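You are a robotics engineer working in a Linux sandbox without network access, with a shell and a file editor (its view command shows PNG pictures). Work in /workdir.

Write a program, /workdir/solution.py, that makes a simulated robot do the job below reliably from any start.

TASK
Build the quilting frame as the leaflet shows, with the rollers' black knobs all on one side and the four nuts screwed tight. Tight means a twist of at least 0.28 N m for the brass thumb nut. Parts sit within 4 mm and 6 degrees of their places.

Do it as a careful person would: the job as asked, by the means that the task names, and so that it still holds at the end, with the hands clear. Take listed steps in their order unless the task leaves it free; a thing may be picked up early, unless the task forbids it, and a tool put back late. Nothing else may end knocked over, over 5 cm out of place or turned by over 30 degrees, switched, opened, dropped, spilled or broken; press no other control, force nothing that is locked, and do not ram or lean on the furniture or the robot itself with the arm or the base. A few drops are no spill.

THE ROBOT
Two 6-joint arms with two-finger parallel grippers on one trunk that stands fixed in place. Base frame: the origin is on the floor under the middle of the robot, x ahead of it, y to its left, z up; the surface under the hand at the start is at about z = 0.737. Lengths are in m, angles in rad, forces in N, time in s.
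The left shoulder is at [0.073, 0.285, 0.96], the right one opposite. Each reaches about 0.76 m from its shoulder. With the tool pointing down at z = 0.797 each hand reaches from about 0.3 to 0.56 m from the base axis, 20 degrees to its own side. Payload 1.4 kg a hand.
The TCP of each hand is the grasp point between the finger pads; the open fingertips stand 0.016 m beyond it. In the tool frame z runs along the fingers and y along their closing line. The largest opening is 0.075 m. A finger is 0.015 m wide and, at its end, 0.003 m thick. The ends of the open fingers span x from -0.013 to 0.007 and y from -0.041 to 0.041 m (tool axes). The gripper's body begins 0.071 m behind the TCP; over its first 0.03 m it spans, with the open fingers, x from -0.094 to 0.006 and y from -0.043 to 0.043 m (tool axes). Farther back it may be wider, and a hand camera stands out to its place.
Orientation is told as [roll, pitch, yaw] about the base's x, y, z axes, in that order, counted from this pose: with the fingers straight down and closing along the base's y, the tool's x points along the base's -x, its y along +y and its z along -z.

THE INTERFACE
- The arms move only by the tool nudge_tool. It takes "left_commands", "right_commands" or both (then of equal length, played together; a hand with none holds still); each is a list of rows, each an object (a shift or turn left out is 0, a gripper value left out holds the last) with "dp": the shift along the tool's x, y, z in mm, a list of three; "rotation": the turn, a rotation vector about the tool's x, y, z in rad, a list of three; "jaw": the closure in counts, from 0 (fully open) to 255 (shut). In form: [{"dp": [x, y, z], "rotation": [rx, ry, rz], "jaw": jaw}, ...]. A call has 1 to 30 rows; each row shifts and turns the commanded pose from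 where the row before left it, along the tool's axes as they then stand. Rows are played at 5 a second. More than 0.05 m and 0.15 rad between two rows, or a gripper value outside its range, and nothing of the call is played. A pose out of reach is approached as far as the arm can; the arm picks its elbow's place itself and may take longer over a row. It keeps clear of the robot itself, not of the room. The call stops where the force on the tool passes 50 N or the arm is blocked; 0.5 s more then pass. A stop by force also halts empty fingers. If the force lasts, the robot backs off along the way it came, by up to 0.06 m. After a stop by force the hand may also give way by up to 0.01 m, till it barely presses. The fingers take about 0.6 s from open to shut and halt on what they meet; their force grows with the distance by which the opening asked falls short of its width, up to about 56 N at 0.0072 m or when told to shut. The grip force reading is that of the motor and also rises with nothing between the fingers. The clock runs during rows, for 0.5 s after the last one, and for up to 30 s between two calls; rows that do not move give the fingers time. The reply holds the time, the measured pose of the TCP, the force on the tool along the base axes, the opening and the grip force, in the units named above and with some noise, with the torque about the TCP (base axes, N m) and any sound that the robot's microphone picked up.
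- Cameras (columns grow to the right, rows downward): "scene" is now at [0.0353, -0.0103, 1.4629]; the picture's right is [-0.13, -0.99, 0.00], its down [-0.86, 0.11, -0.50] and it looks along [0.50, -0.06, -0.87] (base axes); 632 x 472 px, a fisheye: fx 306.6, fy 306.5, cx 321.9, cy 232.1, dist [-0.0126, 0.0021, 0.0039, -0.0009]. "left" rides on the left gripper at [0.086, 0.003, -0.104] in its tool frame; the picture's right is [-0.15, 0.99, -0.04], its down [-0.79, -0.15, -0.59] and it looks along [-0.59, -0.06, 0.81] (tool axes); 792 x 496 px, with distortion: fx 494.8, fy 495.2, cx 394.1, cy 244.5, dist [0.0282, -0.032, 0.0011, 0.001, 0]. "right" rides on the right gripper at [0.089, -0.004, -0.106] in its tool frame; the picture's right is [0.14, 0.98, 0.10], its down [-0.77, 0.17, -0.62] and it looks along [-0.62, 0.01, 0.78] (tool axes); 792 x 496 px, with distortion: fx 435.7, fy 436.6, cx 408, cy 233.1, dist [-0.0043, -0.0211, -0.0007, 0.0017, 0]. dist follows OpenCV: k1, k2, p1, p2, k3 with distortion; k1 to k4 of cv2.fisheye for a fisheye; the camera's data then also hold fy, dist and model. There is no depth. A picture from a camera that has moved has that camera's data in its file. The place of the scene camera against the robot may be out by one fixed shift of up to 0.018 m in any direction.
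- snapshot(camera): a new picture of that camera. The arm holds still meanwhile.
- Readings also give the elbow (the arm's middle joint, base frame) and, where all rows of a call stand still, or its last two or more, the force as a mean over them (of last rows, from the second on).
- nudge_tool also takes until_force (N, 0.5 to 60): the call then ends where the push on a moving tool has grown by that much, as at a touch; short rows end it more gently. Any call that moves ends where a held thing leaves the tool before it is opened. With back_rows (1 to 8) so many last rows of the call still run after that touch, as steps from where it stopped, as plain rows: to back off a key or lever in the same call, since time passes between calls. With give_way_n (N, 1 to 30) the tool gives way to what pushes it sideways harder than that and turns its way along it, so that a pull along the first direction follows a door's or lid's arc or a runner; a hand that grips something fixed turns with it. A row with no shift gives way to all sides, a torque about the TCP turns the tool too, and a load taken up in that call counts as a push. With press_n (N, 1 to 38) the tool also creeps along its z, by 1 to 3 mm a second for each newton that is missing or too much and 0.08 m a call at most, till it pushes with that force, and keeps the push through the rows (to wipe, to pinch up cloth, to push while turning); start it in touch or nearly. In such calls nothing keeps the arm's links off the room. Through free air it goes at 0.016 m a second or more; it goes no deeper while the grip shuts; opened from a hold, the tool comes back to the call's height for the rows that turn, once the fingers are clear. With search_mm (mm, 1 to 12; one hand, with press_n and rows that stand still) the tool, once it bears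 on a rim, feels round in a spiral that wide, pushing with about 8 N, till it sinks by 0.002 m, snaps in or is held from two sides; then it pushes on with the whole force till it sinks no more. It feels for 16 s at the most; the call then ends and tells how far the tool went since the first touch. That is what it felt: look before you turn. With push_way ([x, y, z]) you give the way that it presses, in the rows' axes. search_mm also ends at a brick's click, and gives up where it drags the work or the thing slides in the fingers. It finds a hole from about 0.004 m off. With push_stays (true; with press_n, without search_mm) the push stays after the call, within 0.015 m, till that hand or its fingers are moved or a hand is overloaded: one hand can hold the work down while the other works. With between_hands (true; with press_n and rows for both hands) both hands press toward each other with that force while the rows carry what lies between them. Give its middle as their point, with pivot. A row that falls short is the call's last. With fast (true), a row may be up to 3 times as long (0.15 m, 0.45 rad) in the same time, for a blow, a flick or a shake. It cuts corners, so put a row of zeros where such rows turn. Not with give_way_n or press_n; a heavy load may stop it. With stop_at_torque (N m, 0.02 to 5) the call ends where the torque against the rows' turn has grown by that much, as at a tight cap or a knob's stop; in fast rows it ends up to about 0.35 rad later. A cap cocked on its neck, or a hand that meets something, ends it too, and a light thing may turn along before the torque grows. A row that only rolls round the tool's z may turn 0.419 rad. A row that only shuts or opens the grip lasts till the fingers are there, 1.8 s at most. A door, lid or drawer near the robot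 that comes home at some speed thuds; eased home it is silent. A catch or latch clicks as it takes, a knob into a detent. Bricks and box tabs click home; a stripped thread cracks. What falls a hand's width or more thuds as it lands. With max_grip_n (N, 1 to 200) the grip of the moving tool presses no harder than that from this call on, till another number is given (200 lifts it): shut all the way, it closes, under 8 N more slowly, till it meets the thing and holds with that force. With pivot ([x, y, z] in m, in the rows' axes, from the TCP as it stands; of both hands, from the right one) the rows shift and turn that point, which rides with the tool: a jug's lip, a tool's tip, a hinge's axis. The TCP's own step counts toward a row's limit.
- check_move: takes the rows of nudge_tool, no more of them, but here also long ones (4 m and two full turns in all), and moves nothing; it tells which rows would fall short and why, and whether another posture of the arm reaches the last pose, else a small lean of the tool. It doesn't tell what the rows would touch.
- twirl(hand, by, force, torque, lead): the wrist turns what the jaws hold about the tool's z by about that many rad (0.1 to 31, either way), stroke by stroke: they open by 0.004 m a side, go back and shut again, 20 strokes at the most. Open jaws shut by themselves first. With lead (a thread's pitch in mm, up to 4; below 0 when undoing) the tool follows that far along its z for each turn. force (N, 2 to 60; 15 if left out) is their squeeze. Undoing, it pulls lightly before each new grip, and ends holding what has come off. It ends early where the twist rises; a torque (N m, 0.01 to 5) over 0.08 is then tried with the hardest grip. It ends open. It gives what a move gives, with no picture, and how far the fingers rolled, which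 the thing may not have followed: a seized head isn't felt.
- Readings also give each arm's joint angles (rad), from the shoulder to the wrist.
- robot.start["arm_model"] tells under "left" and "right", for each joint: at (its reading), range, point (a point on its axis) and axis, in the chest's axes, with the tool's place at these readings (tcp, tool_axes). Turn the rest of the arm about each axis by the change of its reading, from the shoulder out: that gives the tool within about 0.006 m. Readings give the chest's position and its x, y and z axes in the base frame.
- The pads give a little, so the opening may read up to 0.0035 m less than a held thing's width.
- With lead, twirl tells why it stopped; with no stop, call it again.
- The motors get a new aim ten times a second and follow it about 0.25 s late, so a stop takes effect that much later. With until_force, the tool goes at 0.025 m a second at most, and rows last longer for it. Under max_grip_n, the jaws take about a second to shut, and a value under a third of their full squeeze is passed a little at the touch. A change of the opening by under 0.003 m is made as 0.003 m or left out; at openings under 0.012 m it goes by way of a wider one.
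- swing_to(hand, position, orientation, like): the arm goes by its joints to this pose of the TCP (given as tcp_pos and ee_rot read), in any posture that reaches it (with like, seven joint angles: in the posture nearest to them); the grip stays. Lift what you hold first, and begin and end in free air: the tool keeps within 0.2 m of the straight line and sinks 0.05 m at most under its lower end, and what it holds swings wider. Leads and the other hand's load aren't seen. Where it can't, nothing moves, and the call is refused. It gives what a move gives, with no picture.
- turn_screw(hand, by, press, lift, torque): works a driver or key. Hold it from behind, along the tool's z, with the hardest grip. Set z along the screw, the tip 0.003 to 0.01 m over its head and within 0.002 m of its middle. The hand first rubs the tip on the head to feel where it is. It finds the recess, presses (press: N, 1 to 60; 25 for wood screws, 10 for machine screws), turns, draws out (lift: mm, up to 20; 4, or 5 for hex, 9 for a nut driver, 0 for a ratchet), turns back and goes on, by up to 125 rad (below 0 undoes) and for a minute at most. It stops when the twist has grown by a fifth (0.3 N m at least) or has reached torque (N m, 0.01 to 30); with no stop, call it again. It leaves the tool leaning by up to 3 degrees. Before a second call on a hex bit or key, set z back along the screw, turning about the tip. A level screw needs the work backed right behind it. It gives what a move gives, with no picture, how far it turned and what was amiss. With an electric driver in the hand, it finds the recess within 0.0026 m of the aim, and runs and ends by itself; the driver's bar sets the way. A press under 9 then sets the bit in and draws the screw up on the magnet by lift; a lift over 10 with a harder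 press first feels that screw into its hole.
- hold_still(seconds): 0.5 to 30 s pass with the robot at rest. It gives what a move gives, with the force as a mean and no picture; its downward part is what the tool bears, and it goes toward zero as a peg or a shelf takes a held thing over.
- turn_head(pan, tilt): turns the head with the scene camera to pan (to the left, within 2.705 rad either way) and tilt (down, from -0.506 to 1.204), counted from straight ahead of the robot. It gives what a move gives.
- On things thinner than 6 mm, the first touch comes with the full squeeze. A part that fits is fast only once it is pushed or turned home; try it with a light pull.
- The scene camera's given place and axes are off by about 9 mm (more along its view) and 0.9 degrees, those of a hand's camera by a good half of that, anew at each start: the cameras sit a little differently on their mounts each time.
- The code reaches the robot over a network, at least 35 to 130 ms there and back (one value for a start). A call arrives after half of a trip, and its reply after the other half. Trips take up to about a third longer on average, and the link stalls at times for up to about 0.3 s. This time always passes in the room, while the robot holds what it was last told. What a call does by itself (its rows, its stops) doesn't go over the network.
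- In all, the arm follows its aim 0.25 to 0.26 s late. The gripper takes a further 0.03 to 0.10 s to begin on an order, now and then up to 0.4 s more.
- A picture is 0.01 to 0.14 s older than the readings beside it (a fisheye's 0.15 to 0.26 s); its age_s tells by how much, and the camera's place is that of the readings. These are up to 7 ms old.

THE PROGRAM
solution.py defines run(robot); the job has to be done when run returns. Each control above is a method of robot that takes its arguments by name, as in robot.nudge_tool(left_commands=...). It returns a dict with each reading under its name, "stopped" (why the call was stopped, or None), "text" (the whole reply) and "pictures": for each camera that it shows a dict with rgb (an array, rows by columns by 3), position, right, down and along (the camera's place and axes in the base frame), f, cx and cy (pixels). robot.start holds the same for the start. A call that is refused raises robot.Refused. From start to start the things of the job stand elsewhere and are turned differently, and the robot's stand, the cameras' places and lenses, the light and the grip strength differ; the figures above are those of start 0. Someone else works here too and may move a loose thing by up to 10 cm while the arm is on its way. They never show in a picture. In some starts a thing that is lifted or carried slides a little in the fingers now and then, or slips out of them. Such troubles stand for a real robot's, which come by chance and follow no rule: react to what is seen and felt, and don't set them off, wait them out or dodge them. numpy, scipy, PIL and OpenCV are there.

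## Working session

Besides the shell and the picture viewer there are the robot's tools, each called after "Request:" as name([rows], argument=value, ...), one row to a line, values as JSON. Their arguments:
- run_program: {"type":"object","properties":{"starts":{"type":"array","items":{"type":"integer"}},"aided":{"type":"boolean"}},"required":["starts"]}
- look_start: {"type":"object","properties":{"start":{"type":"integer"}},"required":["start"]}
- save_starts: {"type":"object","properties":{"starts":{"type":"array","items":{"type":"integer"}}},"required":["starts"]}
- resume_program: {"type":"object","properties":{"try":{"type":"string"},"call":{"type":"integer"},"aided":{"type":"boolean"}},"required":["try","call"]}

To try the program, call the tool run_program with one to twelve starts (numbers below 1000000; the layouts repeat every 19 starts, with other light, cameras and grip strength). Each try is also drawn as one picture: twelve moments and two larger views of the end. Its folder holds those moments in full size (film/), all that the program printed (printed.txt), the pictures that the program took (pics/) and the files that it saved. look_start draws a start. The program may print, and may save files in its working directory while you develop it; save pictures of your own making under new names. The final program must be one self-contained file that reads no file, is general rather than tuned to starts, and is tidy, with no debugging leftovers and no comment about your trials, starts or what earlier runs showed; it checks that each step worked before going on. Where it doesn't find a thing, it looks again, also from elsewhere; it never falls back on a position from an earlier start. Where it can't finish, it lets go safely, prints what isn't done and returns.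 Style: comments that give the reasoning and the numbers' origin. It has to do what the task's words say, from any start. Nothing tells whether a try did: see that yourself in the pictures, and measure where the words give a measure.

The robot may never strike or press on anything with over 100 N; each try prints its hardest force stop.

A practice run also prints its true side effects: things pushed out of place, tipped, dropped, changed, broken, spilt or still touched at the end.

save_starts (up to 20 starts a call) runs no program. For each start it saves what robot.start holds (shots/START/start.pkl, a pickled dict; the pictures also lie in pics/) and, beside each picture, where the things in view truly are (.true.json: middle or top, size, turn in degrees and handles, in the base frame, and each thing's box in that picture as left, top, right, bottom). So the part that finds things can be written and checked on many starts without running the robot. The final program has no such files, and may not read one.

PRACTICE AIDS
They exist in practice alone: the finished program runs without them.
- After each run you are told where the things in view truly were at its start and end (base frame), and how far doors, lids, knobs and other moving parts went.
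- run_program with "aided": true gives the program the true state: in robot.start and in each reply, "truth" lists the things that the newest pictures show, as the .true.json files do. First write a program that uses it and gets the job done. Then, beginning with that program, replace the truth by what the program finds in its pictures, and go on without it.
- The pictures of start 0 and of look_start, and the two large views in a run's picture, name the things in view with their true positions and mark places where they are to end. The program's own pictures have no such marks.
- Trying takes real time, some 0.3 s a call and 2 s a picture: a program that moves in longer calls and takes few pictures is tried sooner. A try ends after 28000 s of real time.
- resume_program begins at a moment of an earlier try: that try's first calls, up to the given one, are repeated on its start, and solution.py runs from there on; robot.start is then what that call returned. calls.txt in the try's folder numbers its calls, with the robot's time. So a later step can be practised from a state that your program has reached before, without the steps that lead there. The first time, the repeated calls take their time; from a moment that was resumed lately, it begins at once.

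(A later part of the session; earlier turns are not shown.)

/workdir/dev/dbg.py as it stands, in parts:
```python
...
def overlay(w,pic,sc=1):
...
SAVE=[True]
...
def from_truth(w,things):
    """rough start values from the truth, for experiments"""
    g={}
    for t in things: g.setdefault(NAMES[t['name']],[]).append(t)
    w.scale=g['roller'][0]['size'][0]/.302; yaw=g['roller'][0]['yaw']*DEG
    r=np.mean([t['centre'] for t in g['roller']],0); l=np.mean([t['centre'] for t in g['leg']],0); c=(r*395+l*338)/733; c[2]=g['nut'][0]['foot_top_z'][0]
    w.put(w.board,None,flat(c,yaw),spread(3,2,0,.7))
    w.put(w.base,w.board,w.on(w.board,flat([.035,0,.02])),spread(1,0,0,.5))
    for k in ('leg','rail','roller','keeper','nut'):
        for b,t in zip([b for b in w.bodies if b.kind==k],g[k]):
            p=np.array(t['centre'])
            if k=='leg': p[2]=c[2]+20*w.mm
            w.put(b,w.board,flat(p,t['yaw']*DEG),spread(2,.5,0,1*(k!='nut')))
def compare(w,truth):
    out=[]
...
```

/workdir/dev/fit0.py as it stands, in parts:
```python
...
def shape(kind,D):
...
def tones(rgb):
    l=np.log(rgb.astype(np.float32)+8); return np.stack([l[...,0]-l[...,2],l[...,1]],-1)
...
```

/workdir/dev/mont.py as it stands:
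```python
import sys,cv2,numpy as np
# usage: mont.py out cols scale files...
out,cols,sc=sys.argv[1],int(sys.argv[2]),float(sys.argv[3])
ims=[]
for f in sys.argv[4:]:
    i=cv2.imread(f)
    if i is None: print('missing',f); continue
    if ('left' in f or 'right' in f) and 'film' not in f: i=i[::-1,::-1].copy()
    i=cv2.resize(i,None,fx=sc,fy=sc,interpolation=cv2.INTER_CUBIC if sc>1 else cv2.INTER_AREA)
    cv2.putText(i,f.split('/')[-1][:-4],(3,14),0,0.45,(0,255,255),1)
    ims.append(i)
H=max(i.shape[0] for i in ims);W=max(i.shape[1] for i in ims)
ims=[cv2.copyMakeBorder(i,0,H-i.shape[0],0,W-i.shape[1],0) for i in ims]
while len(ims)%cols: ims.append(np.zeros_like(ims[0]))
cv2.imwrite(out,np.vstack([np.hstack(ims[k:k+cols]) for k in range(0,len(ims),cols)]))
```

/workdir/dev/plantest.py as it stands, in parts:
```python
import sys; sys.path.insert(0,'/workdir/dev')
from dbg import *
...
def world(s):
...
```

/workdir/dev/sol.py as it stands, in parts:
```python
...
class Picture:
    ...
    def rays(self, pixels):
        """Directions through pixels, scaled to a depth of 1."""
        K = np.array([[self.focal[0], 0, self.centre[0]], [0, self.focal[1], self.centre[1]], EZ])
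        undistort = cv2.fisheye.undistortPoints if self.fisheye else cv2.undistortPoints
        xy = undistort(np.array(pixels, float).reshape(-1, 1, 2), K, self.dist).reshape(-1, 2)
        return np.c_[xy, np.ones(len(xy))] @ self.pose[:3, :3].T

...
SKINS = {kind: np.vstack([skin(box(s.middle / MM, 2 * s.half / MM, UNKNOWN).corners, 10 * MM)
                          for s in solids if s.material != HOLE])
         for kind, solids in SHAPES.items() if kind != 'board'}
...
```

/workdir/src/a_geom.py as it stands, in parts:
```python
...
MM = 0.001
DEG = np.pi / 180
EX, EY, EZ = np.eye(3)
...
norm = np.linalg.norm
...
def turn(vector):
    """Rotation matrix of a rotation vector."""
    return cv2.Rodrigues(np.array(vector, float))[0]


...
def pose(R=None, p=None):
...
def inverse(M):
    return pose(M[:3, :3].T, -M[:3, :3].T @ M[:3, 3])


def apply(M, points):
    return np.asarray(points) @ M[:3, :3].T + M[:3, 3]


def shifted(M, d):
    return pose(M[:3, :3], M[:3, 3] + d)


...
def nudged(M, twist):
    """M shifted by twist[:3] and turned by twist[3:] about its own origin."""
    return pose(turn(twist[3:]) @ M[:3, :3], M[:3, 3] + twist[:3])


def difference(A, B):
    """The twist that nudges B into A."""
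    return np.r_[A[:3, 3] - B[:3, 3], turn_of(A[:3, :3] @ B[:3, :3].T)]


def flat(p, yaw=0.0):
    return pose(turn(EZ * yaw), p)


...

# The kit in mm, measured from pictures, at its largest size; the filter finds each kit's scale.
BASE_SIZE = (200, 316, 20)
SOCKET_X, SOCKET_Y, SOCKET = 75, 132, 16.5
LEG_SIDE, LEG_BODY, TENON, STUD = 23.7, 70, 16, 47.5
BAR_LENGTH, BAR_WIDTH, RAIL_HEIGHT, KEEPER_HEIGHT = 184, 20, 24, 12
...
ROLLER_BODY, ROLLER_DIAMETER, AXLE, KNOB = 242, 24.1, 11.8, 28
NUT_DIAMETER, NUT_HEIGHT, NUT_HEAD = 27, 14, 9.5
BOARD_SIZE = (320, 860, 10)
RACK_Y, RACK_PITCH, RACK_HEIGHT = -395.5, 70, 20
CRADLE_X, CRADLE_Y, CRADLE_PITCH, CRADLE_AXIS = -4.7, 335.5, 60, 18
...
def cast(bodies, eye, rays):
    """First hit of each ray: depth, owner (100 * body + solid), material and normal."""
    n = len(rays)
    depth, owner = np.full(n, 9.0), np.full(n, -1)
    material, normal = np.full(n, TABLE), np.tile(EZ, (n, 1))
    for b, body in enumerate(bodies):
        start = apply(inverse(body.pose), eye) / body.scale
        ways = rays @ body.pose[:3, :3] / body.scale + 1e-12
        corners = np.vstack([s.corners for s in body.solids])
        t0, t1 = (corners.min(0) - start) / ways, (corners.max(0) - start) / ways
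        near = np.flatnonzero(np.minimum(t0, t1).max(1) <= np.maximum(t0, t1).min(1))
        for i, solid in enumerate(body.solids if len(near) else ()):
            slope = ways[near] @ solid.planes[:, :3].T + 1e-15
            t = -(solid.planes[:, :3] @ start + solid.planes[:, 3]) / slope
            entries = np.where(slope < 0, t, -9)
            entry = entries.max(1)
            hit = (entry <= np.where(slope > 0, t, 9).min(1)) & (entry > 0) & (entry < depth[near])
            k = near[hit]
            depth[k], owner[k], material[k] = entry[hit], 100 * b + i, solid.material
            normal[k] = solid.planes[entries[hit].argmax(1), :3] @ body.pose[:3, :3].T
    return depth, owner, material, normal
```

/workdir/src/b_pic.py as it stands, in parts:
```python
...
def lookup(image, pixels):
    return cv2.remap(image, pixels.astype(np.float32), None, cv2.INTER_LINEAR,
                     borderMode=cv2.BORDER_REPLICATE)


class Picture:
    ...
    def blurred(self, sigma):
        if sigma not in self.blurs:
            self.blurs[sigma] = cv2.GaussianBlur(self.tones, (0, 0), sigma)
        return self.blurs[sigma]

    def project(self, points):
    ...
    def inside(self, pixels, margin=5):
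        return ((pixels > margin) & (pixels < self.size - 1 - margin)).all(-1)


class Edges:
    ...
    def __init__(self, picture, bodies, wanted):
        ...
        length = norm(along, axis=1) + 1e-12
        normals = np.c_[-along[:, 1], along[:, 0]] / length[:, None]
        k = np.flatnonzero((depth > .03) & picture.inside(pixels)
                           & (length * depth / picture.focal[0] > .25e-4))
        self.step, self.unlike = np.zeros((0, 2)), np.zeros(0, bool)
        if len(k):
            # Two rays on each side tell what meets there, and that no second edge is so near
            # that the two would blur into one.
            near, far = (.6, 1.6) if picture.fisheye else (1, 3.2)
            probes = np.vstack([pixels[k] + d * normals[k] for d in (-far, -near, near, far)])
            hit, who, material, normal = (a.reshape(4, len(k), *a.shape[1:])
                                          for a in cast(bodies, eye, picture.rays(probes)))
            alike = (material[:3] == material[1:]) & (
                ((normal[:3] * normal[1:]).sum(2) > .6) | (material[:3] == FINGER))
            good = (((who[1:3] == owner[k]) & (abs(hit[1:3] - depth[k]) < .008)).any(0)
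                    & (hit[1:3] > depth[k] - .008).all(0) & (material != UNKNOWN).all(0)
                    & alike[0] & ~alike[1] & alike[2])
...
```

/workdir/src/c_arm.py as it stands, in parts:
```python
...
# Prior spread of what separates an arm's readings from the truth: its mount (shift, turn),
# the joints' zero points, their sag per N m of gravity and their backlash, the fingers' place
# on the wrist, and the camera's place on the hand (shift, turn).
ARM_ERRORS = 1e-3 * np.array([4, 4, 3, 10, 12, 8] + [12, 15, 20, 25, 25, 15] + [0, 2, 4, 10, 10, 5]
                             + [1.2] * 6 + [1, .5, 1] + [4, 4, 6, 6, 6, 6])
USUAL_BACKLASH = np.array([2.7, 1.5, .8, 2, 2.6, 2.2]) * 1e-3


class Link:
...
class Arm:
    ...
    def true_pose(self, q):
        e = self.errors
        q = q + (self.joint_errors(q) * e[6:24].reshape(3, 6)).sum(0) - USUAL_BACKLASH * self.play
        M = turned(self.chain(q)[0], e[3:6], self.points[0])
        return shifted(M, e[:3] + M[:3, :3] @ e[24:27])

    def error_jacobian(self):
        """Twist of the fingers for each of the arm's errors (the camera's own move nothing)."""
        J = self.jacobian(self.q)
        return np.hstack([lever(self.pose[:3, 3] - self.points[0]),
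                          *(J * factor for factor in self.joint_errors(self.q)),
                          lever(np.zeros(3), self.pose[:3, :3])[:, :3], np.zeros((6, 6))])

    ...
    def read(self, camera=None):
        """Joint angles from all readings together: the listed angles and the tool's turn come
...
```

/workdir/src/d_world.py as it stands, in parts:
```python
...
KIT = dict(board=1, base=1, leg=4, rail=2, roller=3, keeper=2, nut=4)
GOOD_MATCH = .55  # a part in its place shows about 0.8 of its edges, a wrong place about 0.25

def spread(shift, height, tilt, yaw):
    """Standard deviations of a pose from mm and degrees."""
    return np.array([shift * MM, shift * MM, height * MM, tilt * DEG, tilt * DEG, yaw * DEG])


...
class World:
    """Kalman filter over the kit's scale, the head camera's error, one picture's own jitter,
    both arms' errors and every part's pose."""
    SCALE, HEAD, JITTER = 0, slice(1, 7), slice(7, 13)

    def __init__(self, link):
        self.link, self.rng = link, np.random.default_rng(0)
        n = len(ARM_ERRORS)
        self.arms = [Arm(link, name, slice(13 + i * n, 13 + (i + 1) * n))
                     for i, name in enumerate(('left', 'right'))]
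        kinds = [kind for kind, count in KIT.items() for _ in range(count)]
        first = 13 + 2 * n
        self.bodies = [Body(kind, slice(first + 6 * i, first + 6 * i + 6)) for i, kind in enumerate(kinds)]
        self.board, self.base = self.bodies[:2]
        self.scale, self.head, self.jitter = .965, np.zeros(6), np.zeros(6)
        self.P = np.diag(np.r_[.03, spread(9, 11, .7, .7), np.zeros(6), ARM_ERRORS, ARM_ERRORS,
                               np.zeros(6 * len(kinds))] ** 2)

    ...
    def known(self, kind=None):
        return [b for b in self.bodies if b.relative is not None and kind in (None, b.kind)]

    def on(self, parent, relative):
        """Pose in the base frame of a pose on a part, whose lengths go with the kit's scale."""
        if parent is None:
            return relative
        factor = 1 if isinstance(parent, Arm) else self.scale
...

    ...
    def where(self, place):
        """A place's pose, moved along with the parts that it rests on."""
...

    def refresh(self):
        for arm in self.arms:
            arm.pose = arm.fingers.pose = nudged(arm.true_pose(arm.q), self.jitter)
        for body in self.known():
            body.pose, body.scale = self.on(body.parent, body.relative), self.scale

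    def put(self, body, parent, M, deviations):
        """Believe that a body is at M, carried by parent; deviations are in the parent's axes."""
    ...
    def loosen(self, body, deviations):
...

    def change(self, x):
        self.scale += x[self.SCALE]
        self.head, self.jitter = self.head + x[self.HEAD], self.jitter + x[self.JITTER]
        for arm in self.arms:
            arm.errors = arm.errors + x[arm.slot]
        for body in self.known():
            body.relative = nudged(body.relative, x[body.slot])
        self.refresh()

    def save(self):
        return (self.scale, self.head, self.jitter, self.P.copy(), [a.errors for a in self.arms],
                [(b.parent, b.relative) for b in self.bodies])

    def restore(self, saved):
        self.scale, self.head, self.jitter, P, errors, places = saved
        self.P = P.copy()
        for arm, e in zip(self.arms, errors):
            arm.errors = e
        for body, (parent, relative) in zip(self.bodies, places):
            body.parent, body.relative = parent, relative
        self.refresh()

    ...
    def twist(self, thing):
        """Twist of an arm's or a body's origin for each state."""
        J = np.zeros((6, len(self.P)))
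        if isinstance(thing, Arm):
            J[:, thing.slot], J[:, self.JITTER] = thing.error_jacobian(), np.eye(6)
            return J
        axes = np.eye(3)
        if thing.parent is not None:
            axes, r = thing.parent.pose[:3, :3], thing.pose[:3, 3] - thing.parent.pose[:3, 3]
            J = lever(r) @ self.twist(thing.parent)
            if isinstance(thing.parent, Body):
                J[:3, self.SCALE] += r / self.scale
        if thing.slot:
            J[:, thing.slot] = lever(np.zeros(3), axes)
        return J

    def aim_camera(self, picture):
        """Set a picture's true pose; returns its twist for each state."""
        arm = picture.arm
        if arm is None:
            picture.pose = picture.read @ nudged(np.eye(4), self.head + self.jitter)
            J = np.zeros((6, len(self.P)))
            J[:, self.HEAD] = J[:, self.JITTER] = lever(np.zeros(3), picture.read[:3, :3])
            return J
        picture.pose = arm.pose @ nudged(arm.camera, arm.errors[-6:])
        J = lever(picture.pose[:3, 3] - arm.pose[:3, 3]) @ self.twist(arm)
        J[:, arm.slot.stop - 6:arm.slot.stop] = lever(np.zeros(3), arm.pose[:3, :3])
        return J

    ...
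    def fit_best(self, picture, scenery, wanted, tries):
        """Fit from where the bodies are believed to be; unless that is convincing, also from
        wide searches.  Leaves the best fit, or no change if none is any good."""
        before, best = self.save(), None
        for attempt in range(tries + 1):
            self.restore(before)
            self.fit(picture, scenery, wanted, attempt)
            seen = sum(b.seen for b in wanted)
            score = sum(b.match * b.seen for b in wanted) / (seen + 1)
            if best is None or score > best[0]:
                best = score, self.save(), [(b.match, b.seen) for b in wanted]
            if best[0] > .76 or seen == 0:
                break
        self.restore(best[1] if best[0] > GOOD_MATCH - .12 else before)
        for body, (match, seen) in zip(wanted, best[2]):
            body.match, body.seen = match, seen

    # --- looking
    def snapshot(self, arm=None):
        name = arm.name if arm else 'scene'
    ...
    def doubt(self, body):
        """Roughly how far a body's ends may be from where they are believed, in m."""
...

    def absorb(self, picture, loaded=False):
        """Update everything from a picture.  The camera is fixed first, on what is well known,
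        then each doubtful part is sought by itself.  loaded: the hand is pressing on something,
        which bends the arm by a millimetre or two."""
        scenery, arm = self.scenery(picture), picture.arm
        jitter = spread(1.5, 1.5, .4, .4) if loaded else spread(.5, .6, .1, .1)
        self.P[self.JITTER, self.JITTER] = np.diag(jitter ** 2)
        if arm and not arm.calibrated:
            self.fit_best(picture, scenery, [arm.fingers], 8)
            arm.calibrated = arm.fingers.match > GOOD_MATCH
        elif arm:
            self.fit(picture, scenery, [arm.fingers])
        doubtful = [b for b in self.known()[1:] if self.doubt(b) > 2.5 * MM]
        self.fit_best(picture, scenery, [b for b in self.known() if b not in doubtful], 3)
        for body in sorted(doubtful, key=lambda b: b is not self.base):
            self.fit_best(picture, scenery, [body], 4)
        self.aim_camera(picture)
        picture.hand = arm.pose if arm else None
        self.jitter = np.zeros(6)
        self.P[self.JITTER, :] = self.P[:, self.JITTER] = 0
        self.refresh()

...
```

```bash
cd /workdir; python3 - <<'E'
s=open('src/c_arm.py').read()
s=s.replace('''# the joints' zero points, their sag per N m of gravity and their backlash, the fingers' place
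# on the wrist, and the camera's place on the hand (shift, turn).
ARM_ERRORS = 1e-3 * np.array([4, 4, 3, 10, 12, 8] + [12, 15, 20, 25, 25, 15] + [0, 2, 4, 10, 10, 5]
                             + [1.2] * 6 + [1, .5, 1] + [4, 4, 6, 6, 6, 6])
''','''# the joints' zero points, their sag per N m of gravity and their backlash, the fingers' place
# on the wrist, a remainder that holds only for the present posture, and the camera's place on
# the hand (shift, turn).
ARM_ERRORS = 1e-3 * np.array([4, 4, 3, 10, 12, 8] + [12, 15, 20, 25, 25, 15] + [0, 2, 4, 10, 10, 5]
                             + [1.2] * 6 + [1, .5, 1] + [.8, .8, .9, 2.5, 2.5, 2.5] + [4, 4, 6, 6, 6, 6])
REMAINDER, CAMERA = slice(27, 33), slice(33, 39)
''')
s=s.replace("        return shifted(M, e[:3] + M[:3, :3] @ e[24:27])","        return nudged(shifted(M, e[:3] + M[:3, :3] @ e[24:27]), e[REMAINDER])")
s=s.replace("[:, :3], np.zeros((6, 6))])","[:, :3], np.eye(6), np.zeros((6, 6))])")
open('src/c_arm.py','w').write(s)

s=open('src/d_world.py').read()
s=s.replace('''the head camera's error, one picture's own jitter,
    both arms' errors and every part's pose."""
    SCALE, HEAD, JITTER = 0, slice(1, 7), slice(7, 13)''','''the head camera's error, both arms' errors and every
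    part's pose."""
    SCALE, HEAD = 0, slice(1, 7)''')
s=s.replace("slice(13 + i * n, 13 + (i + 1) * n)","slice(7 + i * n, 7 + (i + 1) * n)").replace("first = 13 + 2 * n","first = 7 + 2 * n")
s=s.replace("self.scale, self.head, self.jitter = .965, np.zeros(6), np.zeros(6)","self.scale, self.head = .965, np.zeros(6)")
s=s.replace("""spread(9, 11, .7, .7), np.zeros(6), ARM_ERRORS, ARM_ERRORS,
                               np.zeros""","""spread(9, 13, .7, .7), ARM_ERRORS, ARM_ERRORS,
                               np.zeros""")
s=s.replace("nudged(arm.true_pose(arm.q), self.jitter)","arm.true_pose(arm.q)")
s=s.replace("self.head, self.jitter = self.head + x[self.HEAD], self.jitter + x[self.JITTER]","self.head = self.head + x[self.HEAD]")
s=s.replace("self.head, self.jitter, self.P.copy()","self.head, self.P.copy()").replace("self.head, self.jitter, P,","self.head, P,")
s=s.replace("J[:, thing.slot], J[:, self.JITTER] = thing.error_jacobian(), np.eye(6)","J[:, thing.slot] = thing.error_jacobian()")
s=s.replace("self.head + self.jitter","self.head").replace("J[:, self.HEAD] = J[:, self.JITTER] =","J[:, self.HEAD] =")
s=s.replace("arm.errors[-6:]","arm.errors[CAMERA]").replace("J[:, arm.slot.stop - 6:arm.slot.stop] =","J[:, arm.slot][:, CAMERA] =")
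s=s.replace('''            body.match, body.seen = match, seen

''','''            body.match, body.seen = match, seen
        return best[0]

''')
s=s.replace('''Leaves the best fit, or no change if none is any good."""''','''Leaves the best fit, or no change if none is any good; returns its match."""''')
a=s.index("    def absorb(")
s=s[:a]+'''    def age(self, arm, loaded):
        """Between pictures half of an arm's remainder fades and a new share comes in; a larger
        one if the hand presses on something, which bends the arm by a millimetre or two."""
        k = np.arange(len(self.P))[arm.slot][REMAINDER]
        arm.errors = arm.errors.copy()
        arm.errors[REMAINDER] /= 2
        self.P[k, :] /= 2
        self.P[:, k] /= 2
        self.P[k, k] += ARM_ERRORS[REMAINDER] ** 2 * (6 if loaded else .75) + arm.errors[REMAINDER] ** 2
        self.refresh()

    def family(self, body):
        return [b for b in self.known() if body in (b, b.parent)]

    def absorb(self, picture, suspects=None, loaded=False):
        """Update everything from a picture.  The camera is fixed first, on what is well known,
        then each doubtful part is sought by itself.  suspects: for parts that may have slipped
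        or been moved, how far to seek them unless they show clearly where they were."""
        scenery, arm, suspects = self.scenery(picture), picture.arm, suspects or {}
        if arm:
            self.age(arm, loaded)
            match = self.fit_best(picture, scenery, [arm.fingers], 0 if arm.calibrated else 8)
            arm.calibrated |= match > GOOD_MATCH
        else:
            self.P[self.HEAD, self.HEAD] += np.diag(spread(.5, .5, .1, .1) ** 2)
        groups = [self.family(b) for b in self.known()[1:] if b in suspects or self.doubt(b) > 3 * MM]
        steady = [b for b in self.known() if not any(b in group for group in groups)]
        self.fit_best(picture, scenery, steady, 3)
        for group in groups:
            before = self.save()
            match = self.fit_best(picture, scenery, group, 3)
            if group[0] in suspects and match < CLEAR_MATCH:
                stayed, marks = self.save(), [(b.match, b.seen) for b in group]
                self.restore(before)
                self.loosen(group[0], suspects[group[0]])
                if self.fit_best(picture, scenery, group, 8) < max(match + .05, GOOD_MATCH):
                    self.restore(stayed)
                    for body, mark in zip(group, marks):
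                        body.match, body.seen = mark
        self.aim_camera(picture)

    def look(self, arm=None, suspects=None, loaded=False):
        picture = self.snapshot(arm)
        self.absorb(picture, suspects, loaded)
        return picture


'''
s=s.replace("GOOD_MATCH = .55  # a part in its place shows about 0.8 of its edges, a wrong place about 0.25","""# A part in its place shows about 0.8 of its edges, one a few mm off 0.65, a wrong place 0.25.
GOOD_MATCH, CLEAR_MATCH = .55, .76""")
s=s.replace("if best[0] > .76 or","if best[0] > CLEAR_MATCH or")
open('src/d_world.py','w').write(s)

s=open('src/b_pic.py').read()
s=s.replace("near, far = (.6, 1.6) if picture.fisheye else (1, 3.2)","near, far = (.6, 1.8) if picture.fisheye else (1, 3.2)")
open('src/b_pic.py','w').write(s)
E
cat > src/e_find.py <<'E'
# ------------------------------------------------------------------------------------------
# Finding things whose place is unknown
# ------------------------------------------------------------------------------------------
TABLE_HEIGHT = .737  # as told, to within a centimetre or so; the filter refines it


class PlanView:
    """A picture redrawn as seen from above on a level plane; rows go along y, columns along x."""
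    CELL = 2 * MM

    def __init__(self, picture, height):
        x, y = np.meshgrid(np.arange(.1, .95, self.CELL), np.arange(-.75, .85, self.CELL))
        points = np.stack([x, y, np.full_like(x, height)], -1)
        pixels = picture.project(points)
        shown = picture.inside(pixels, 2) & ((points - picture.pose[:3, 3]) @ picture.pose[:3, 2] > .03)
        shown[:2, :2] |= not shown.any()
        window = np.ix_(shown.any(1), shown.any(0))
        self.points, self.shown = points[window], shown[window]
        self.tones = lookup(picture.blurred(.5 if picture.fisheye else 1.2), pixels[window])

    def sweep(self, image, yaws, rate):
        """Best rating and its yaw for each cell; rate sees the image with that yaw along its rows."""
        h, w = image.shape[:2]
        best, best_yaw = np.full((h, w), -np.inf, np.float32), np.zeros((h, w))
        for yaw in yaws:
            c, s = abs(np.cos(yaw)), abs(np.sin(yaw))
            size = int(w * c + h * s) + 2, int(w * s + h * c) + 2
            A = cv2.getRotationMatrix2D((w / 2, h / 2), yaw / DEG, 1)
            A[:, 2] += (np.array(size) - (w, h)) / 2
            rating = rate(cv2.warpAffine(image, A, size, borderMode=cv2.BORDER_REPLICATE))
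            rating = cv2.warpAffine(rating, A, (w, h), flags=cv2.INTER_LINEAR | cv2.WARP_INVERSE_MAP)
            best_yaw[rating > best] = yaw
            best = np.maximum(best, rating)
        return np.where(self.shown, best, -np.inf), best_yaw

    def peaks(self, rating, yaws, count):
        tops = np.argwhere((rating == cv2.dilate(rating, np.ones((9, 9)))) & (rating > 0))
        tops = sorted(map(tuple, tops), key=lambda cell: -rating[cell])[:count]
        return [(rating[cell], self.points[cell], yaws[cell]) for cell in tops]


def slid(image, dx, dy):
    """The image's values at an offset, in cells, from each cell."""
    return cv2.warpAffine(image, np.float32([[1, 0, -dx], [0, 1, -dy]]), image.shape[1::-1],
                          borderMode=cv2.BORDER_REPLICATE)


def edge_strength(tones, dx, dy):
    """From 0 to 1; a step of 0.1 in warmth or 0.17 in lightness gives a half."""
    step = cv2.transform(cv2.absdiff(slid(tones, dx, dy), slid(tones, -dx, -dy)), np.float32([[1, .6]]))
    return step / (step + .1)


def rate_oblong(tones, length, width):
    """How much each cell looks like the middle of a rectangle of this size (cells): edges on all
    four sides, and long ones that stop at the ends, unlike the grain or the board's rim."""
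    lengthwise = edge_strength(cv2.blur(tones, (9, 1)), 0, 1.5)
    crosswise = cv2.dilate(edge_strength(cv2.blur(tones, (1, int(width * .4) * 2 + 1)), 1.5, 0), np.ones((1, 3)))
    long_runs, short_runs = cv2.blur(lengthwise, (int(length * .45) * 2 + 1, 1)), cv2.blur(lengthwise, (9, 1))
    sides = [slid(long_runs, 0, k * width / 2) for k in (-1, 1)]
    ends = [slid(crosswise, k * length / 2, 0) for k in (-1, 1)]
    pair = slid(short_runs, 0, width / 2) + slid(short_runs, 0, -width / 2)
    beyond = slid(pair, length / 2 + 12, 0) + slid(pair, -length / 2 - 12, 0)
    return np.sqrt(np.sqrt(sides[0] * sides[1] * ends[0] * ends[1] + 1e-6)) - .08 * beyond


def rate_disc(tones, diameter):
    """Brass is warmer than anything around it."""
    warmth = cv2.blur(tones[..., 0], (5, 5))
    around = [slid(warmth, *(.85 * diameter * turn(k * np.pi / 4 * EZ)[:2, 0])) for k in range(8)]
    return cv2.blur(warmth, (7, 7)) - np.sort(around, 0)[-2] - .1


# The ways a part can lie: its turn, the length and width of what then shows from above, and
# where the middle of that lies from the part's origin (mm).
ATTITUDES = dict(
    base=[(0 * EX, *BASE_SIZE[:2], 0)],
    leg=[(k * np.pi / 2 * EY, LEG_BODY, LEG_SIDE, k * LEG_BODY / 2) for k in (1, -1)],
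    rail=[(k * np.pi / 2 * EX, BAR_LENGTH, BAR_WIDTH + 1, 0) for k in (0, 1, -1, 2)],
    keeper=[(k * np.pi / 2 * EX, BAR_LENGTH, width, 0) for k, width in enumerate((BAR_WIDTH, KEEPER_HEIGHT))],
    roller=[(k * np.pi * EZ, ROLLER_BODY - 20, ROLLER_DIAMETER, 0) for k in (0, 1)],
    nut=[(k * np.pi * EX, NUT_DIAMETER, NUT_DIAMETER, 0) for k in (0, 1)])


class Finder:
    """Proposes poses from a plan view and lets the filter's edge fit judge them."""

    def __init__(self, world):
        self.world = world

    def board(self, picture):
        """The blue mat is colder than the table around it and than the base on it."""
        w, view = self.world, PlanView(picture, TABLE_HEIGHT + BOARD_SIZE[2] * MM)

        def rate(warmth):
            def total(length, width):
                size = tuple(int(v * w.mm / view.CELL / 2) * 2 + 1 for v in (length, width))
                return cv2.blur(warmth, size, borderType=cv2.BORDER_REPLICATE) * length * width, length * width
            (outer, n2), (mat, n1) = total(BOARD_SIZE[0] + 30, BOARD_SIZE[1] + 30), total(*BOARD_SIZE[:2])
            base, n0 = total(*BASE_SIZE[:2])
            base = slid(base, BASE_X * w.mm / view.CELL, 0)
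            return (outer - mat) / (n2 - n1) + base / n0 - 2 * (mat - base) / (n1 - n0)

        warmth = view.tones[..., 0]
        warmth = np.clip(warmth - np.percentile(warmth[view.shown], 2), 0, .45)
        for _, point, yaw in view.peaks(*view.sweep(warmth, np.arange(-20, 21, 1.5) * DEG, rate), 3):
            before = w.save()
            w.put(w.board, None, flat(point, yaw), spread(10, 10, 0, 2))
            w.put(w.base, w.board, w.on(w.board, flat([BASE_X * MM, 0, BASE_SIZE[2] * MM])), spread(4, 0, 0, 1.5))
            if w.fit_best(picture, w.scenery(picture), [w.board, w.base], 9) > GOOD_MATCH:
                return True
            w.restore(before)
        return False

    def rest(self, kind, M):
        """M lowered or raised till it rests on the table, the board or the base."""
        w = self.world
        points = apply(M, SKINS[kind] * w.scale)
        floors = np.full(len(points), w.board.pose[2, 3] - BOARD_SIZE[2] * w.mm)
        for body, size in ((w.board, BOARD_SIZE), (w.base, BASE_SIZE)):
            if body.relative is not None:
                over = (abs(apply(inverse(body.pose), points)[:, :2]) < np.array(size[:2]) * w.mm / 2).all(1)
                floors[over] = body.pose[2, 3]
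        return shifted(M, EZ * (np.median(floors) - points[:, 2].min()))

    def proposals(self, picture, kind, count):
        """Groups of poses, one for each way of lying, at the likeliest spots."""
        w, eye, spots = self.world, picture.pose[:3, 3], []
        level = w.board.pose[2, 3] + (.012 if kind in ('keeper', 'nut', 'roller') else .018)
        view, cells = PlanView(picture, level), w.mm / PlanView.CELL
        for length, width in {a[1:3] for a in ATTITUDES[kind]}:
            if kind == 'nut':
                swept = view.sweep(view.tones, [0], lambda tones: rate_disc(tones, length * cells))
            else:
                swept = view.sweep(view.tones, np.arange(0, np.pi, 8 / max(length, width)),
                                   lambda tones: rate_oblong(tones, length * cells, width * cells))
            spots += view.peaks(*swept, 60)
        spots.sort(key=lambda spot: -spot[0])
        scenery, groups = w.scenery(picture), []
        for _, point, yaw in spots:
            if cast(scenery, eye, [point - eye])[1][0] not in (-1, 0, 1, 2, 100):
                continue  # something known shows there, other than the board's or the base's top
            groups.append([])
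            for vector, _, _, offset in ATTITUDES[kind]:
                R, top = turn(yaw * EZ) @ turn(vector), level
                for _ in range(2):  # slide along the ray to the height of the part's top
                    middle = eye + (point - eye) * (top - eye[2]) / (level - eye[2])
                    M = self.rest(kind, pose(R, middle - turn(yaw * EZ)[:, 0] * offset * w.mm))
                    top = M[2, 3] if kind == 'roller' else apply(M, SKINS[kind] * w.scale)[:, 2].max()
                groups[-1].append(M)
            if len(groups) == count:
                break
        return groups

    def choose(self, picture, body, poses, deviations, needed, tries=2):
        """Put a body at the one of these poses that fits best, if that is good enough."""
        w = self.world
        before, best = w.save(), (needed, w.save())
        for i, M in enumerate(poses):
            w.restore(before)
            w.put(body, w.board, M, deviations)
            match = w.fit_best(picture, w.scenery(picture), [body], tries) - .02 * (i > 0)
            if match > best[0] and body.seen > 12:
                best = match, w.save()
        w.restore(best[1])
        w.aim_camera(picture)
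        return body.relative is not None

    def parts(self, picture, kind):
        """Seek all missing parts of a kind in one picture."""
        w = self.world
        missing = [b for b in w.bodies if b.kind == kind and b.relative is None]
        for poses in self.proposals(picture, kind, len(missing) + 4) if missing else ():
            taken = any(norm(b.pose[:3, 3] - poses[0][:3, 3]) < .02 for b in w.known(kind))
            deviations = spread(4, .5, 0, 0 if kind == 'nut' else 2)
            if missing and not taken and self.choose(picture, missing[0], poses, deviations, .62):
                missing.pop(0)


E
python3 - <<'E'
s=open('/workdir/src/a_geom.py').read()
s=s.replace("BASE_SIZE = (200, 316, 20)","BASE_SIZE, BASE_X = (200, 316, 20), 35")
s=s.replace("    n = len(rays)\n    depth, owner","    n, rays = len(rays), np.asarray(rays)\n    depth, owner")
open('/workdir/src/a_geom.py','w').write(s)
s=open('/workdir/dev/dbg.py').read()
s=s.replace("""            if k=='leg': p[2]=c[2]+20*w.mm
""","""            if k=='leg': p[2]=c[2]+20*w.mm
            if k=='roller': p=p-turn(EZ*t['yaw']*DEG)[:,0]*4.5*w.mm
""")
open('/workdir/dev/dbg.py','w').write(s)
E
dev/build.sh; cat > dev/findtest.py <<'E'
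import sys; sys.path.insert(0,'/workdir/dev')
from plantest import *
SAVE[0]=False
for s in map(int,sys.argv[1:]):
    wt,T,st=world(s); w=World(wt.link); F=Finder(w); p=Picture(st['pictures']['scene']); w.refresh(); t0=time.time()
    ok=F.board(p); o='%d board %s %.2f %.2f %s'%(s,ok,w.board.match,w.base.match,difference(w.board.pose,wt.board.pose)*1000)
    if ok:
        for b,x in zip([b for b in w.bodies if b.kind=='leg'],(-1.5,-.5,.5,1.5)): w.put(b,w.board,w.on(w.board,flat(np.array([x*70,RACK_Y,20])*MM)),spread(.5,.3,0,2))
        for b,y in zip([b for b in w.bodies if b.kind=='roller'],(-1,0,1)): w.put(b,w.board,w.on(w.board,flat(np.array([CRADLE_X,CRADLE_Y+60*y,18])*MM)),spread(.5,.3,0,0))
        for k in ('nut','keeper','rail'):
            F.parts(p,k); o+=' | '+k
            for b in w.known(k): o+=' %.0f'%min([norm((b.relative-c.relative)[:2,3])*1000 for c in wt.known(k)]+[999])
        cv2.imwrite('/tmp/f%d.png'%s,overlay(w,p,1.5)[150:550,100:900])
    print(o,'%.1fs'%(time.time()-t0),flush=True)
E
(python3 dev/findtest.py 0 1 2 3 4 5 6 7 8 9 > /tmp/a.txt 2>&1 &  python3 dev/findtest.py 10 11 12 13 14 15 16 17 18 19 > /tmp/b.txt 2>&1; wait); cat /tmp/a.txt /tmp/b.txt
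```

```text
0 board True 0.63 0.86 [22.2 24.8 -4.2  0.   0.  13.1] | nut | keeper 4 | rail 15.4s
1 board True 0.57 0.87 [-1.7 11.2  4.2  0.   0.  10.7] | nut | keeper 4 2 | rail 5 16.8s
2 board True 0.68 0.81 [  8.   -1.2  -2.5   0.    0.  -12.2] | nut | keeper 6 5 | rail 1 16.7s
3 board True 0.64 0.87 [  3.   -1.  -11.1   0.    0.   -8.5] | nut | keeper 3 9 | rail 1 16.5s
4 board True 0.57 0.87 [ -1.   -0.2 -10.9   0.    0.  -20.2] | nut 549 | keeper 7 | rail 1 16.9s
5 board True 0.65 0.88 [19.9  3.1 -8.   0.   0.   9.6] | nut | keeper 3 115 | rail 16.5s
6 board True 0.63 0.88 [-16.1  14.1   3.1   0.    0.   -4.6] | nut | keeper 2 2 | rail 15.9s
7 board True 0.55 0.84 [ 5.3 -5.4  3.2  0.   0.  -3.5] | nut | keeper | rail 16.1s
8 board True 0.57 0.87 [ 13.6 -11.2  -9.3   0.    0.   -4.3] | nut | keeper 4 7 | rail 3 16.3s
9 board True 0.58 0.88 [ -9.5  20.4 -12.1   0.    0.   -4.5] | nut | keeper 8 279 | rail 1 13.7s
10 board True 0.66 0.88 [-8.  10.6  2.   0.   0.  -2.2] | nut | keeper 3 3 | rail 15.1s
11 board True 0.65 0.87 [-19.5  11.3   6.1   0.    0.    6.1] | nut | keeper 115 | rail 2 170 16.7s
12 board True 0.55 0.87 [ 5.4 15.4 -8.   0.   0.  -7.8] | nut | keeper 2 2 | rail 3 1 14.7s
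13 board True 0.65 0.87 [-6.4 10.3 -6.7  0.   0.   7.3] | nut | keeper 2 2 | rail 2 16.5s
14 board True 0.59 0.87 [ 15.6  -6.9 -15.    0.    0.   -2.9] | nut | keeper 2 95 | rail 4 4 16.4s
15 board True 0.57 0.87 [ 6.1  7.6 -2.5  0.   0.  -1.5] | nut | keeper 130 1 | rail 2 16.4s
16 board True 0.68 0.80 [ 8.2  7.7 -3.7  0.   0.   1.2] | nut | keeper 3 | rail 15.2s
17 board True 0.59 0.87 [ 5.3  1.7 -2.8  0.   0.  -8.5] | nut 544 | keeper 1 1 | rail 3 2 13.6s
18 board True 0.63 0.76 [-8.5  1.2 -6.1  0.   0.  -1.9] | nut | keeper 106 3 | rail 15.4s
19 board True 0.63 0.85 [ 8.7 15.4 -1.6  0.   0.  11.2] | nut | keeper 4 258 | rail 327 15.7s
```

```bash
cd /workdir; python3 dev/mont.py pics/a.png 2 1 /tmp/f{0,5,7,9,11,19}.png
```

```text
(no output)
```

View /workdir/pics/a.png

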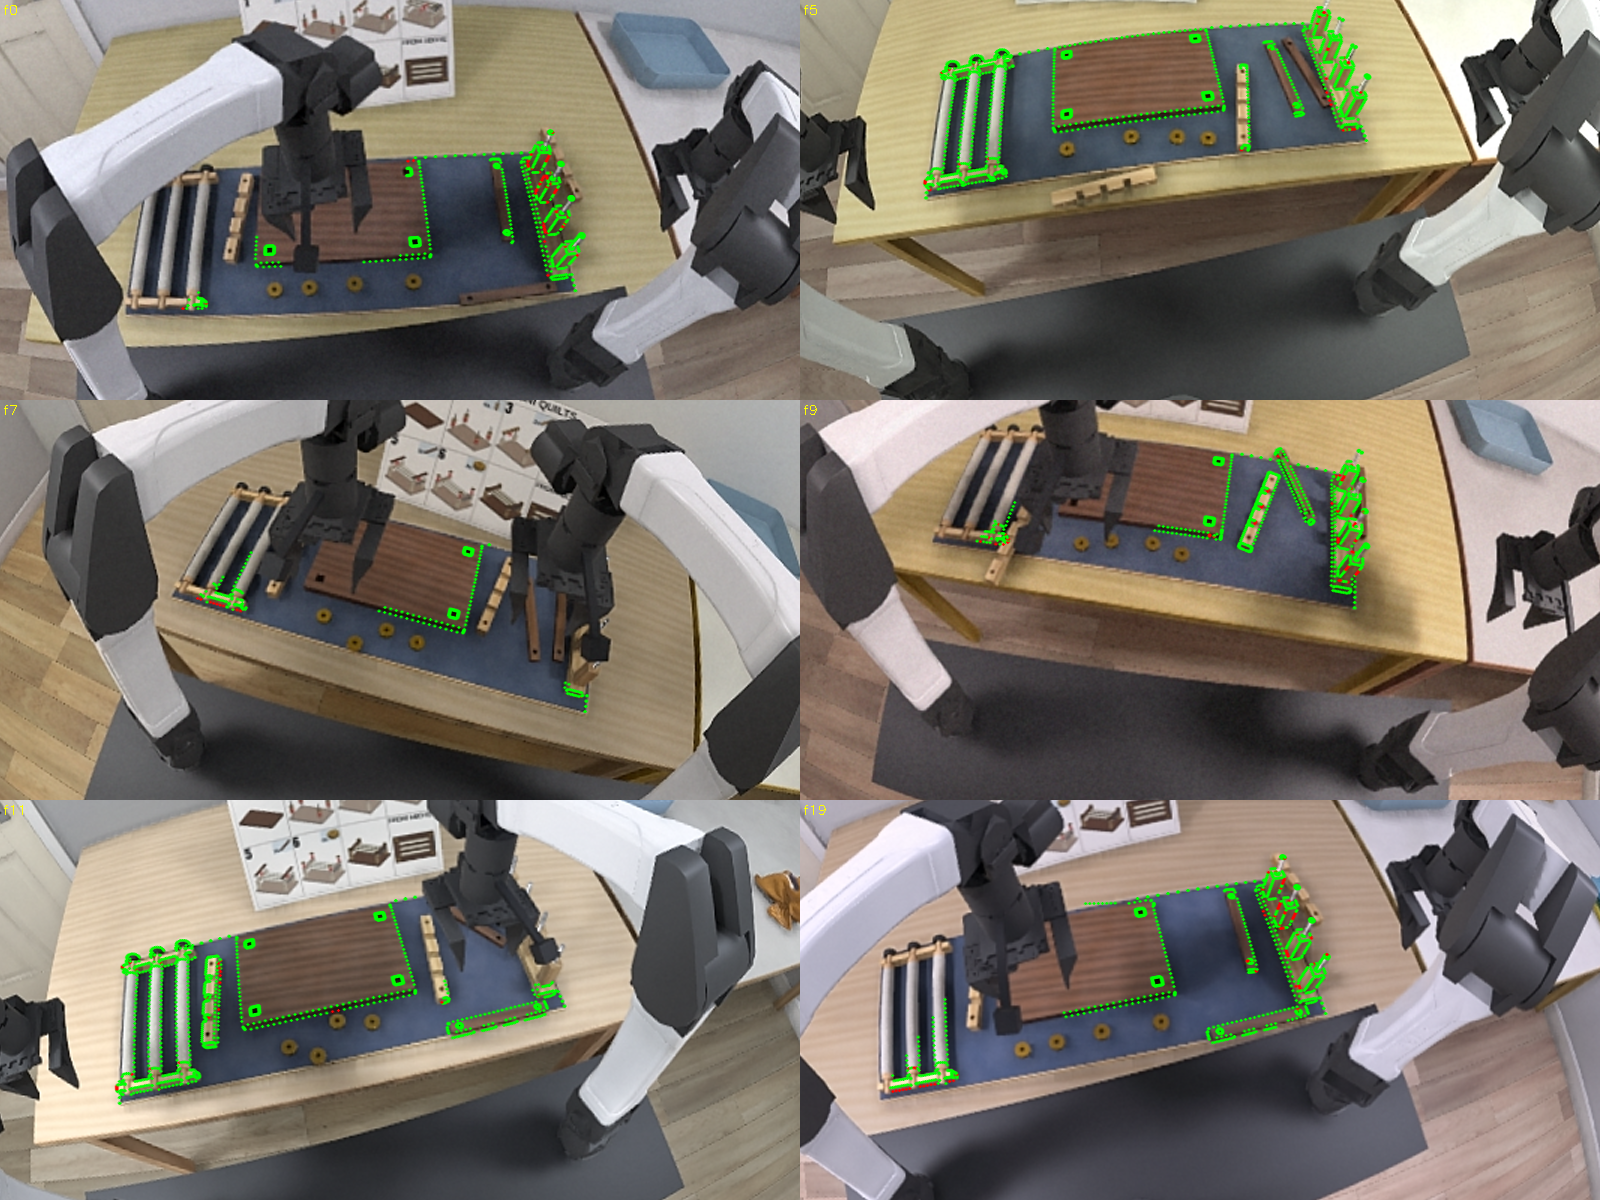

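```bash
cd /workdir; cat > dev/colour.py <<'E'
import sys; sys.path.insert(0,'/workdir/dev')
from plantest import *
import io,contextlib
np.set_printoptions(precision=2); SAVE[0]=False; R={}
for s in range(20):
    w,T,st=world(s)
    for arm in (None,*w.arms):
        p=Picture(st['pictures'][arm.name if arm else 'scene'],arm); w.aim_camera(p)
        with contextlib.redirect_stdout(io.StringIO()): w.absorb(p)
        if max(w.base.match,w.board.match)<.6: continue
        st_=3 if arm else 1; g=np.mgrid[0:p.size[0]:st_,0:p.size[1]:st_].reshape(2,-1).T
        if not arm: g=g[(abs(g-p.centre)<[260,150]).all(1)]
        sc=w.scenery(p); d,o,m,n=cast(sc,p.pose[:3,3],p.rays(g)); L=np.log(p.rgb[g[:,1],g[:,0]]+4); C=np.c_[L[:,0]-L[:,1],L[:,1]-L[:,2],L[:,1]]
        ref=np.median(C[m==MAT],0) if (m==MAT).sum()>50 else None
        for i,b in enumerate(sc):
            mat={'board':MAT,'base':DARK,'keeper':DARK,'rail':LIGHT,'leg':LIGHT,'nut':BRASS,'roller':CLOTH,'fingers':FINGER}.get(b.kind)
            k=(o//100==i)&(m==mat)
            if k.sum()>30 and b.match>.3:
                c=np.median(C[k],0); R.setdefault((b.kind,bool(arm)),[]).append(np.r_[c,c-ref if ref is not None else [np.nan]*3])
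for k,v in sorted(R.items()):
    v=np.array(v); v=np.c_[v,v[:,1]-v[:,0],v[:,4]-v[:,3]]; print(k,len(v)); [print('   ',q,np.nanpercentile(v,q,axis=0)) for q in (3,50,97)]
E
python3 dev/colour.py
```

```text
('base', False) 20
    3 [ 0.21  0.1   4.08  0.35  0.31 -0.02 -0.23 -0.1 ]
    50 [ 0.3   0.2   4.3   0.41  0.38  0.07 -0.1  -0.05]
    97 [0.36 0.25 4.52 0.47 0.44 0.18 0.   0.04]
('base', True) 40
    3 [ 0.17  0.08  3.67  0.34  0.28 -0.47 -0.2  -0.12]
    50 [ 0.28  0.2   4.35  0.38  0.36  0.04 -0.09 -0.01]
    97 [0.38 0.29 4.61 0.44 0.47 0.24 0.09 0.07]
('board', False) 20
    3 [-0.18 -0.28  4.04  0.    0.    0.   -0.17  0.  ]
    50 [-0.12 -0.18  4.24  0.    0.    0.   -0.08  0.  ]
    97 [-0.05 -0.12  4.43  0.    0.    0.    0.04  0.  ]
('board', True) 40
    3 [-0.22 -0.24  4.03  0.    0.    0.   -0.17  0.  ]
    50 [-0.11 -0.16  4.34  0.    0.    0.   -0.04  0.  ]
    97 [-0.02 -0.09  4.68  0.    0.    0.    0.09  0.  ]
('fingers', True) 40
    3 [-0.06 -0.01  3.53  0.12  0.17 -0.82 -0.11  0.01]
    50 [ 0.03  0.05  3.85  0.15  0.2  -0.45  0.    0.06]
    97 [ 0.12  0.11  4.13  0.18  0.25 -0.18  0.13  0.1 ]
('keeper', False) 37
    3 [ 0.16  0.06  3.92  0.33  0.28 -0.25 -0.24 -0.11]
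    50 [ 0.26  0.16  4.29  0.36  0.33  0.06 -0.1  -0.04]
    97 [0.32 0.21 4.56 0.42 0.39 0.22 0.01 0.03]
('keeper', True) 58
    3 [ 0.17  0.11  3.63  0.31  0.26 -0.56 -0.23 -0.11]
    50 [ 0.28  0.22  4.21  0.39  0.36 -0.12 -0.06 -0.02]
    97 [0.37 0.35 4.55 0.45 0.52 0.21 0.08 0.1 ]
('leg', False) 67
    3 [ 0.15  0.2   4.29  0.31  0.4   0.07 -0.09  0.07]
    50 [0.23 0.33 4.56 0.34 0.51 0.37 0.1  0.17]
    97 [0.29 0.42 4.87 0.4  0.59 0.51 0.25 0.25]
('leg', True) 61
    3 [ 0.12  0.22  4.23  0.28  0.44 -0.   -0.01  0.08]
    50 [0.24 0.36 4.55 0.34 0.5  0.21 0.13 0.17]
    97 [0.31 0.47 4.85 0.4  0.6  0.53 0.25 0.27]
('nut', False) 62
    3 [0.14 0.51 4.17 0.27 0.71 0.06 0.3  0.39]
    50 [0.2  0.62 4.4  0.33 0.82 0.16 0.41 0.49]
    97 [0.27 0.88 4.64 0.38 1.06 0.31 0.66 0.74]
('nut', True) 67
    3 [ 0.1   0.73  4.22  0.25  0.89 -0.01  0.47  0.54]
    50 [0.22 0.99 4.6  0.34 1.16 0.24 0.8  0.82]
    97 [0.35 1.48 5.03 0.43 1.69 0.66 1.19 1.34]
('rail', False) 32
    3 [ 0.11  0.19  4.6   0.23  0.39  0.41 -0.03  0.07]
    50 [0.17 0.25 4.88 0.29 0.43 0.66 0.08 0.15]
    97 [0.26 0.34 5.14 0.38 0.5  0.78 0.18 0.22]
('rail', True) 41
    3 [ 0.07  0.21  4.34  0.23  0.37  0.03 -0.03  0.08]
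    50 [0.18 0.32 4.82 0.3  0.47 0.5  0.13 0.18]
    97 [0.25 0.45 5.1  0.33 0.57 0.74 0.26 0.26]
('roller', False) 42
    3 [-0.04 -0.05  4.66  0.12  0.21  0.46 -0.12  0.05]
    50 [0.04 0.04 5.05 0.14 0.23 0.81 0.   0.09]
    97 [0.09 0.09 5.27 0.18 0.27 0.97 0.12 0.13]
('roller', True) 59
    3 [-0.08 -0.01  4.54  0.11  0.19  0.21 -0.09  0.04]
    50 [0.02 0.06 5.02 0.14 0.23 0.75 0.07 0.09]
    97 [0.09 0.18 5.45 0.17 0.29 1.05 0.18 0.14]
```

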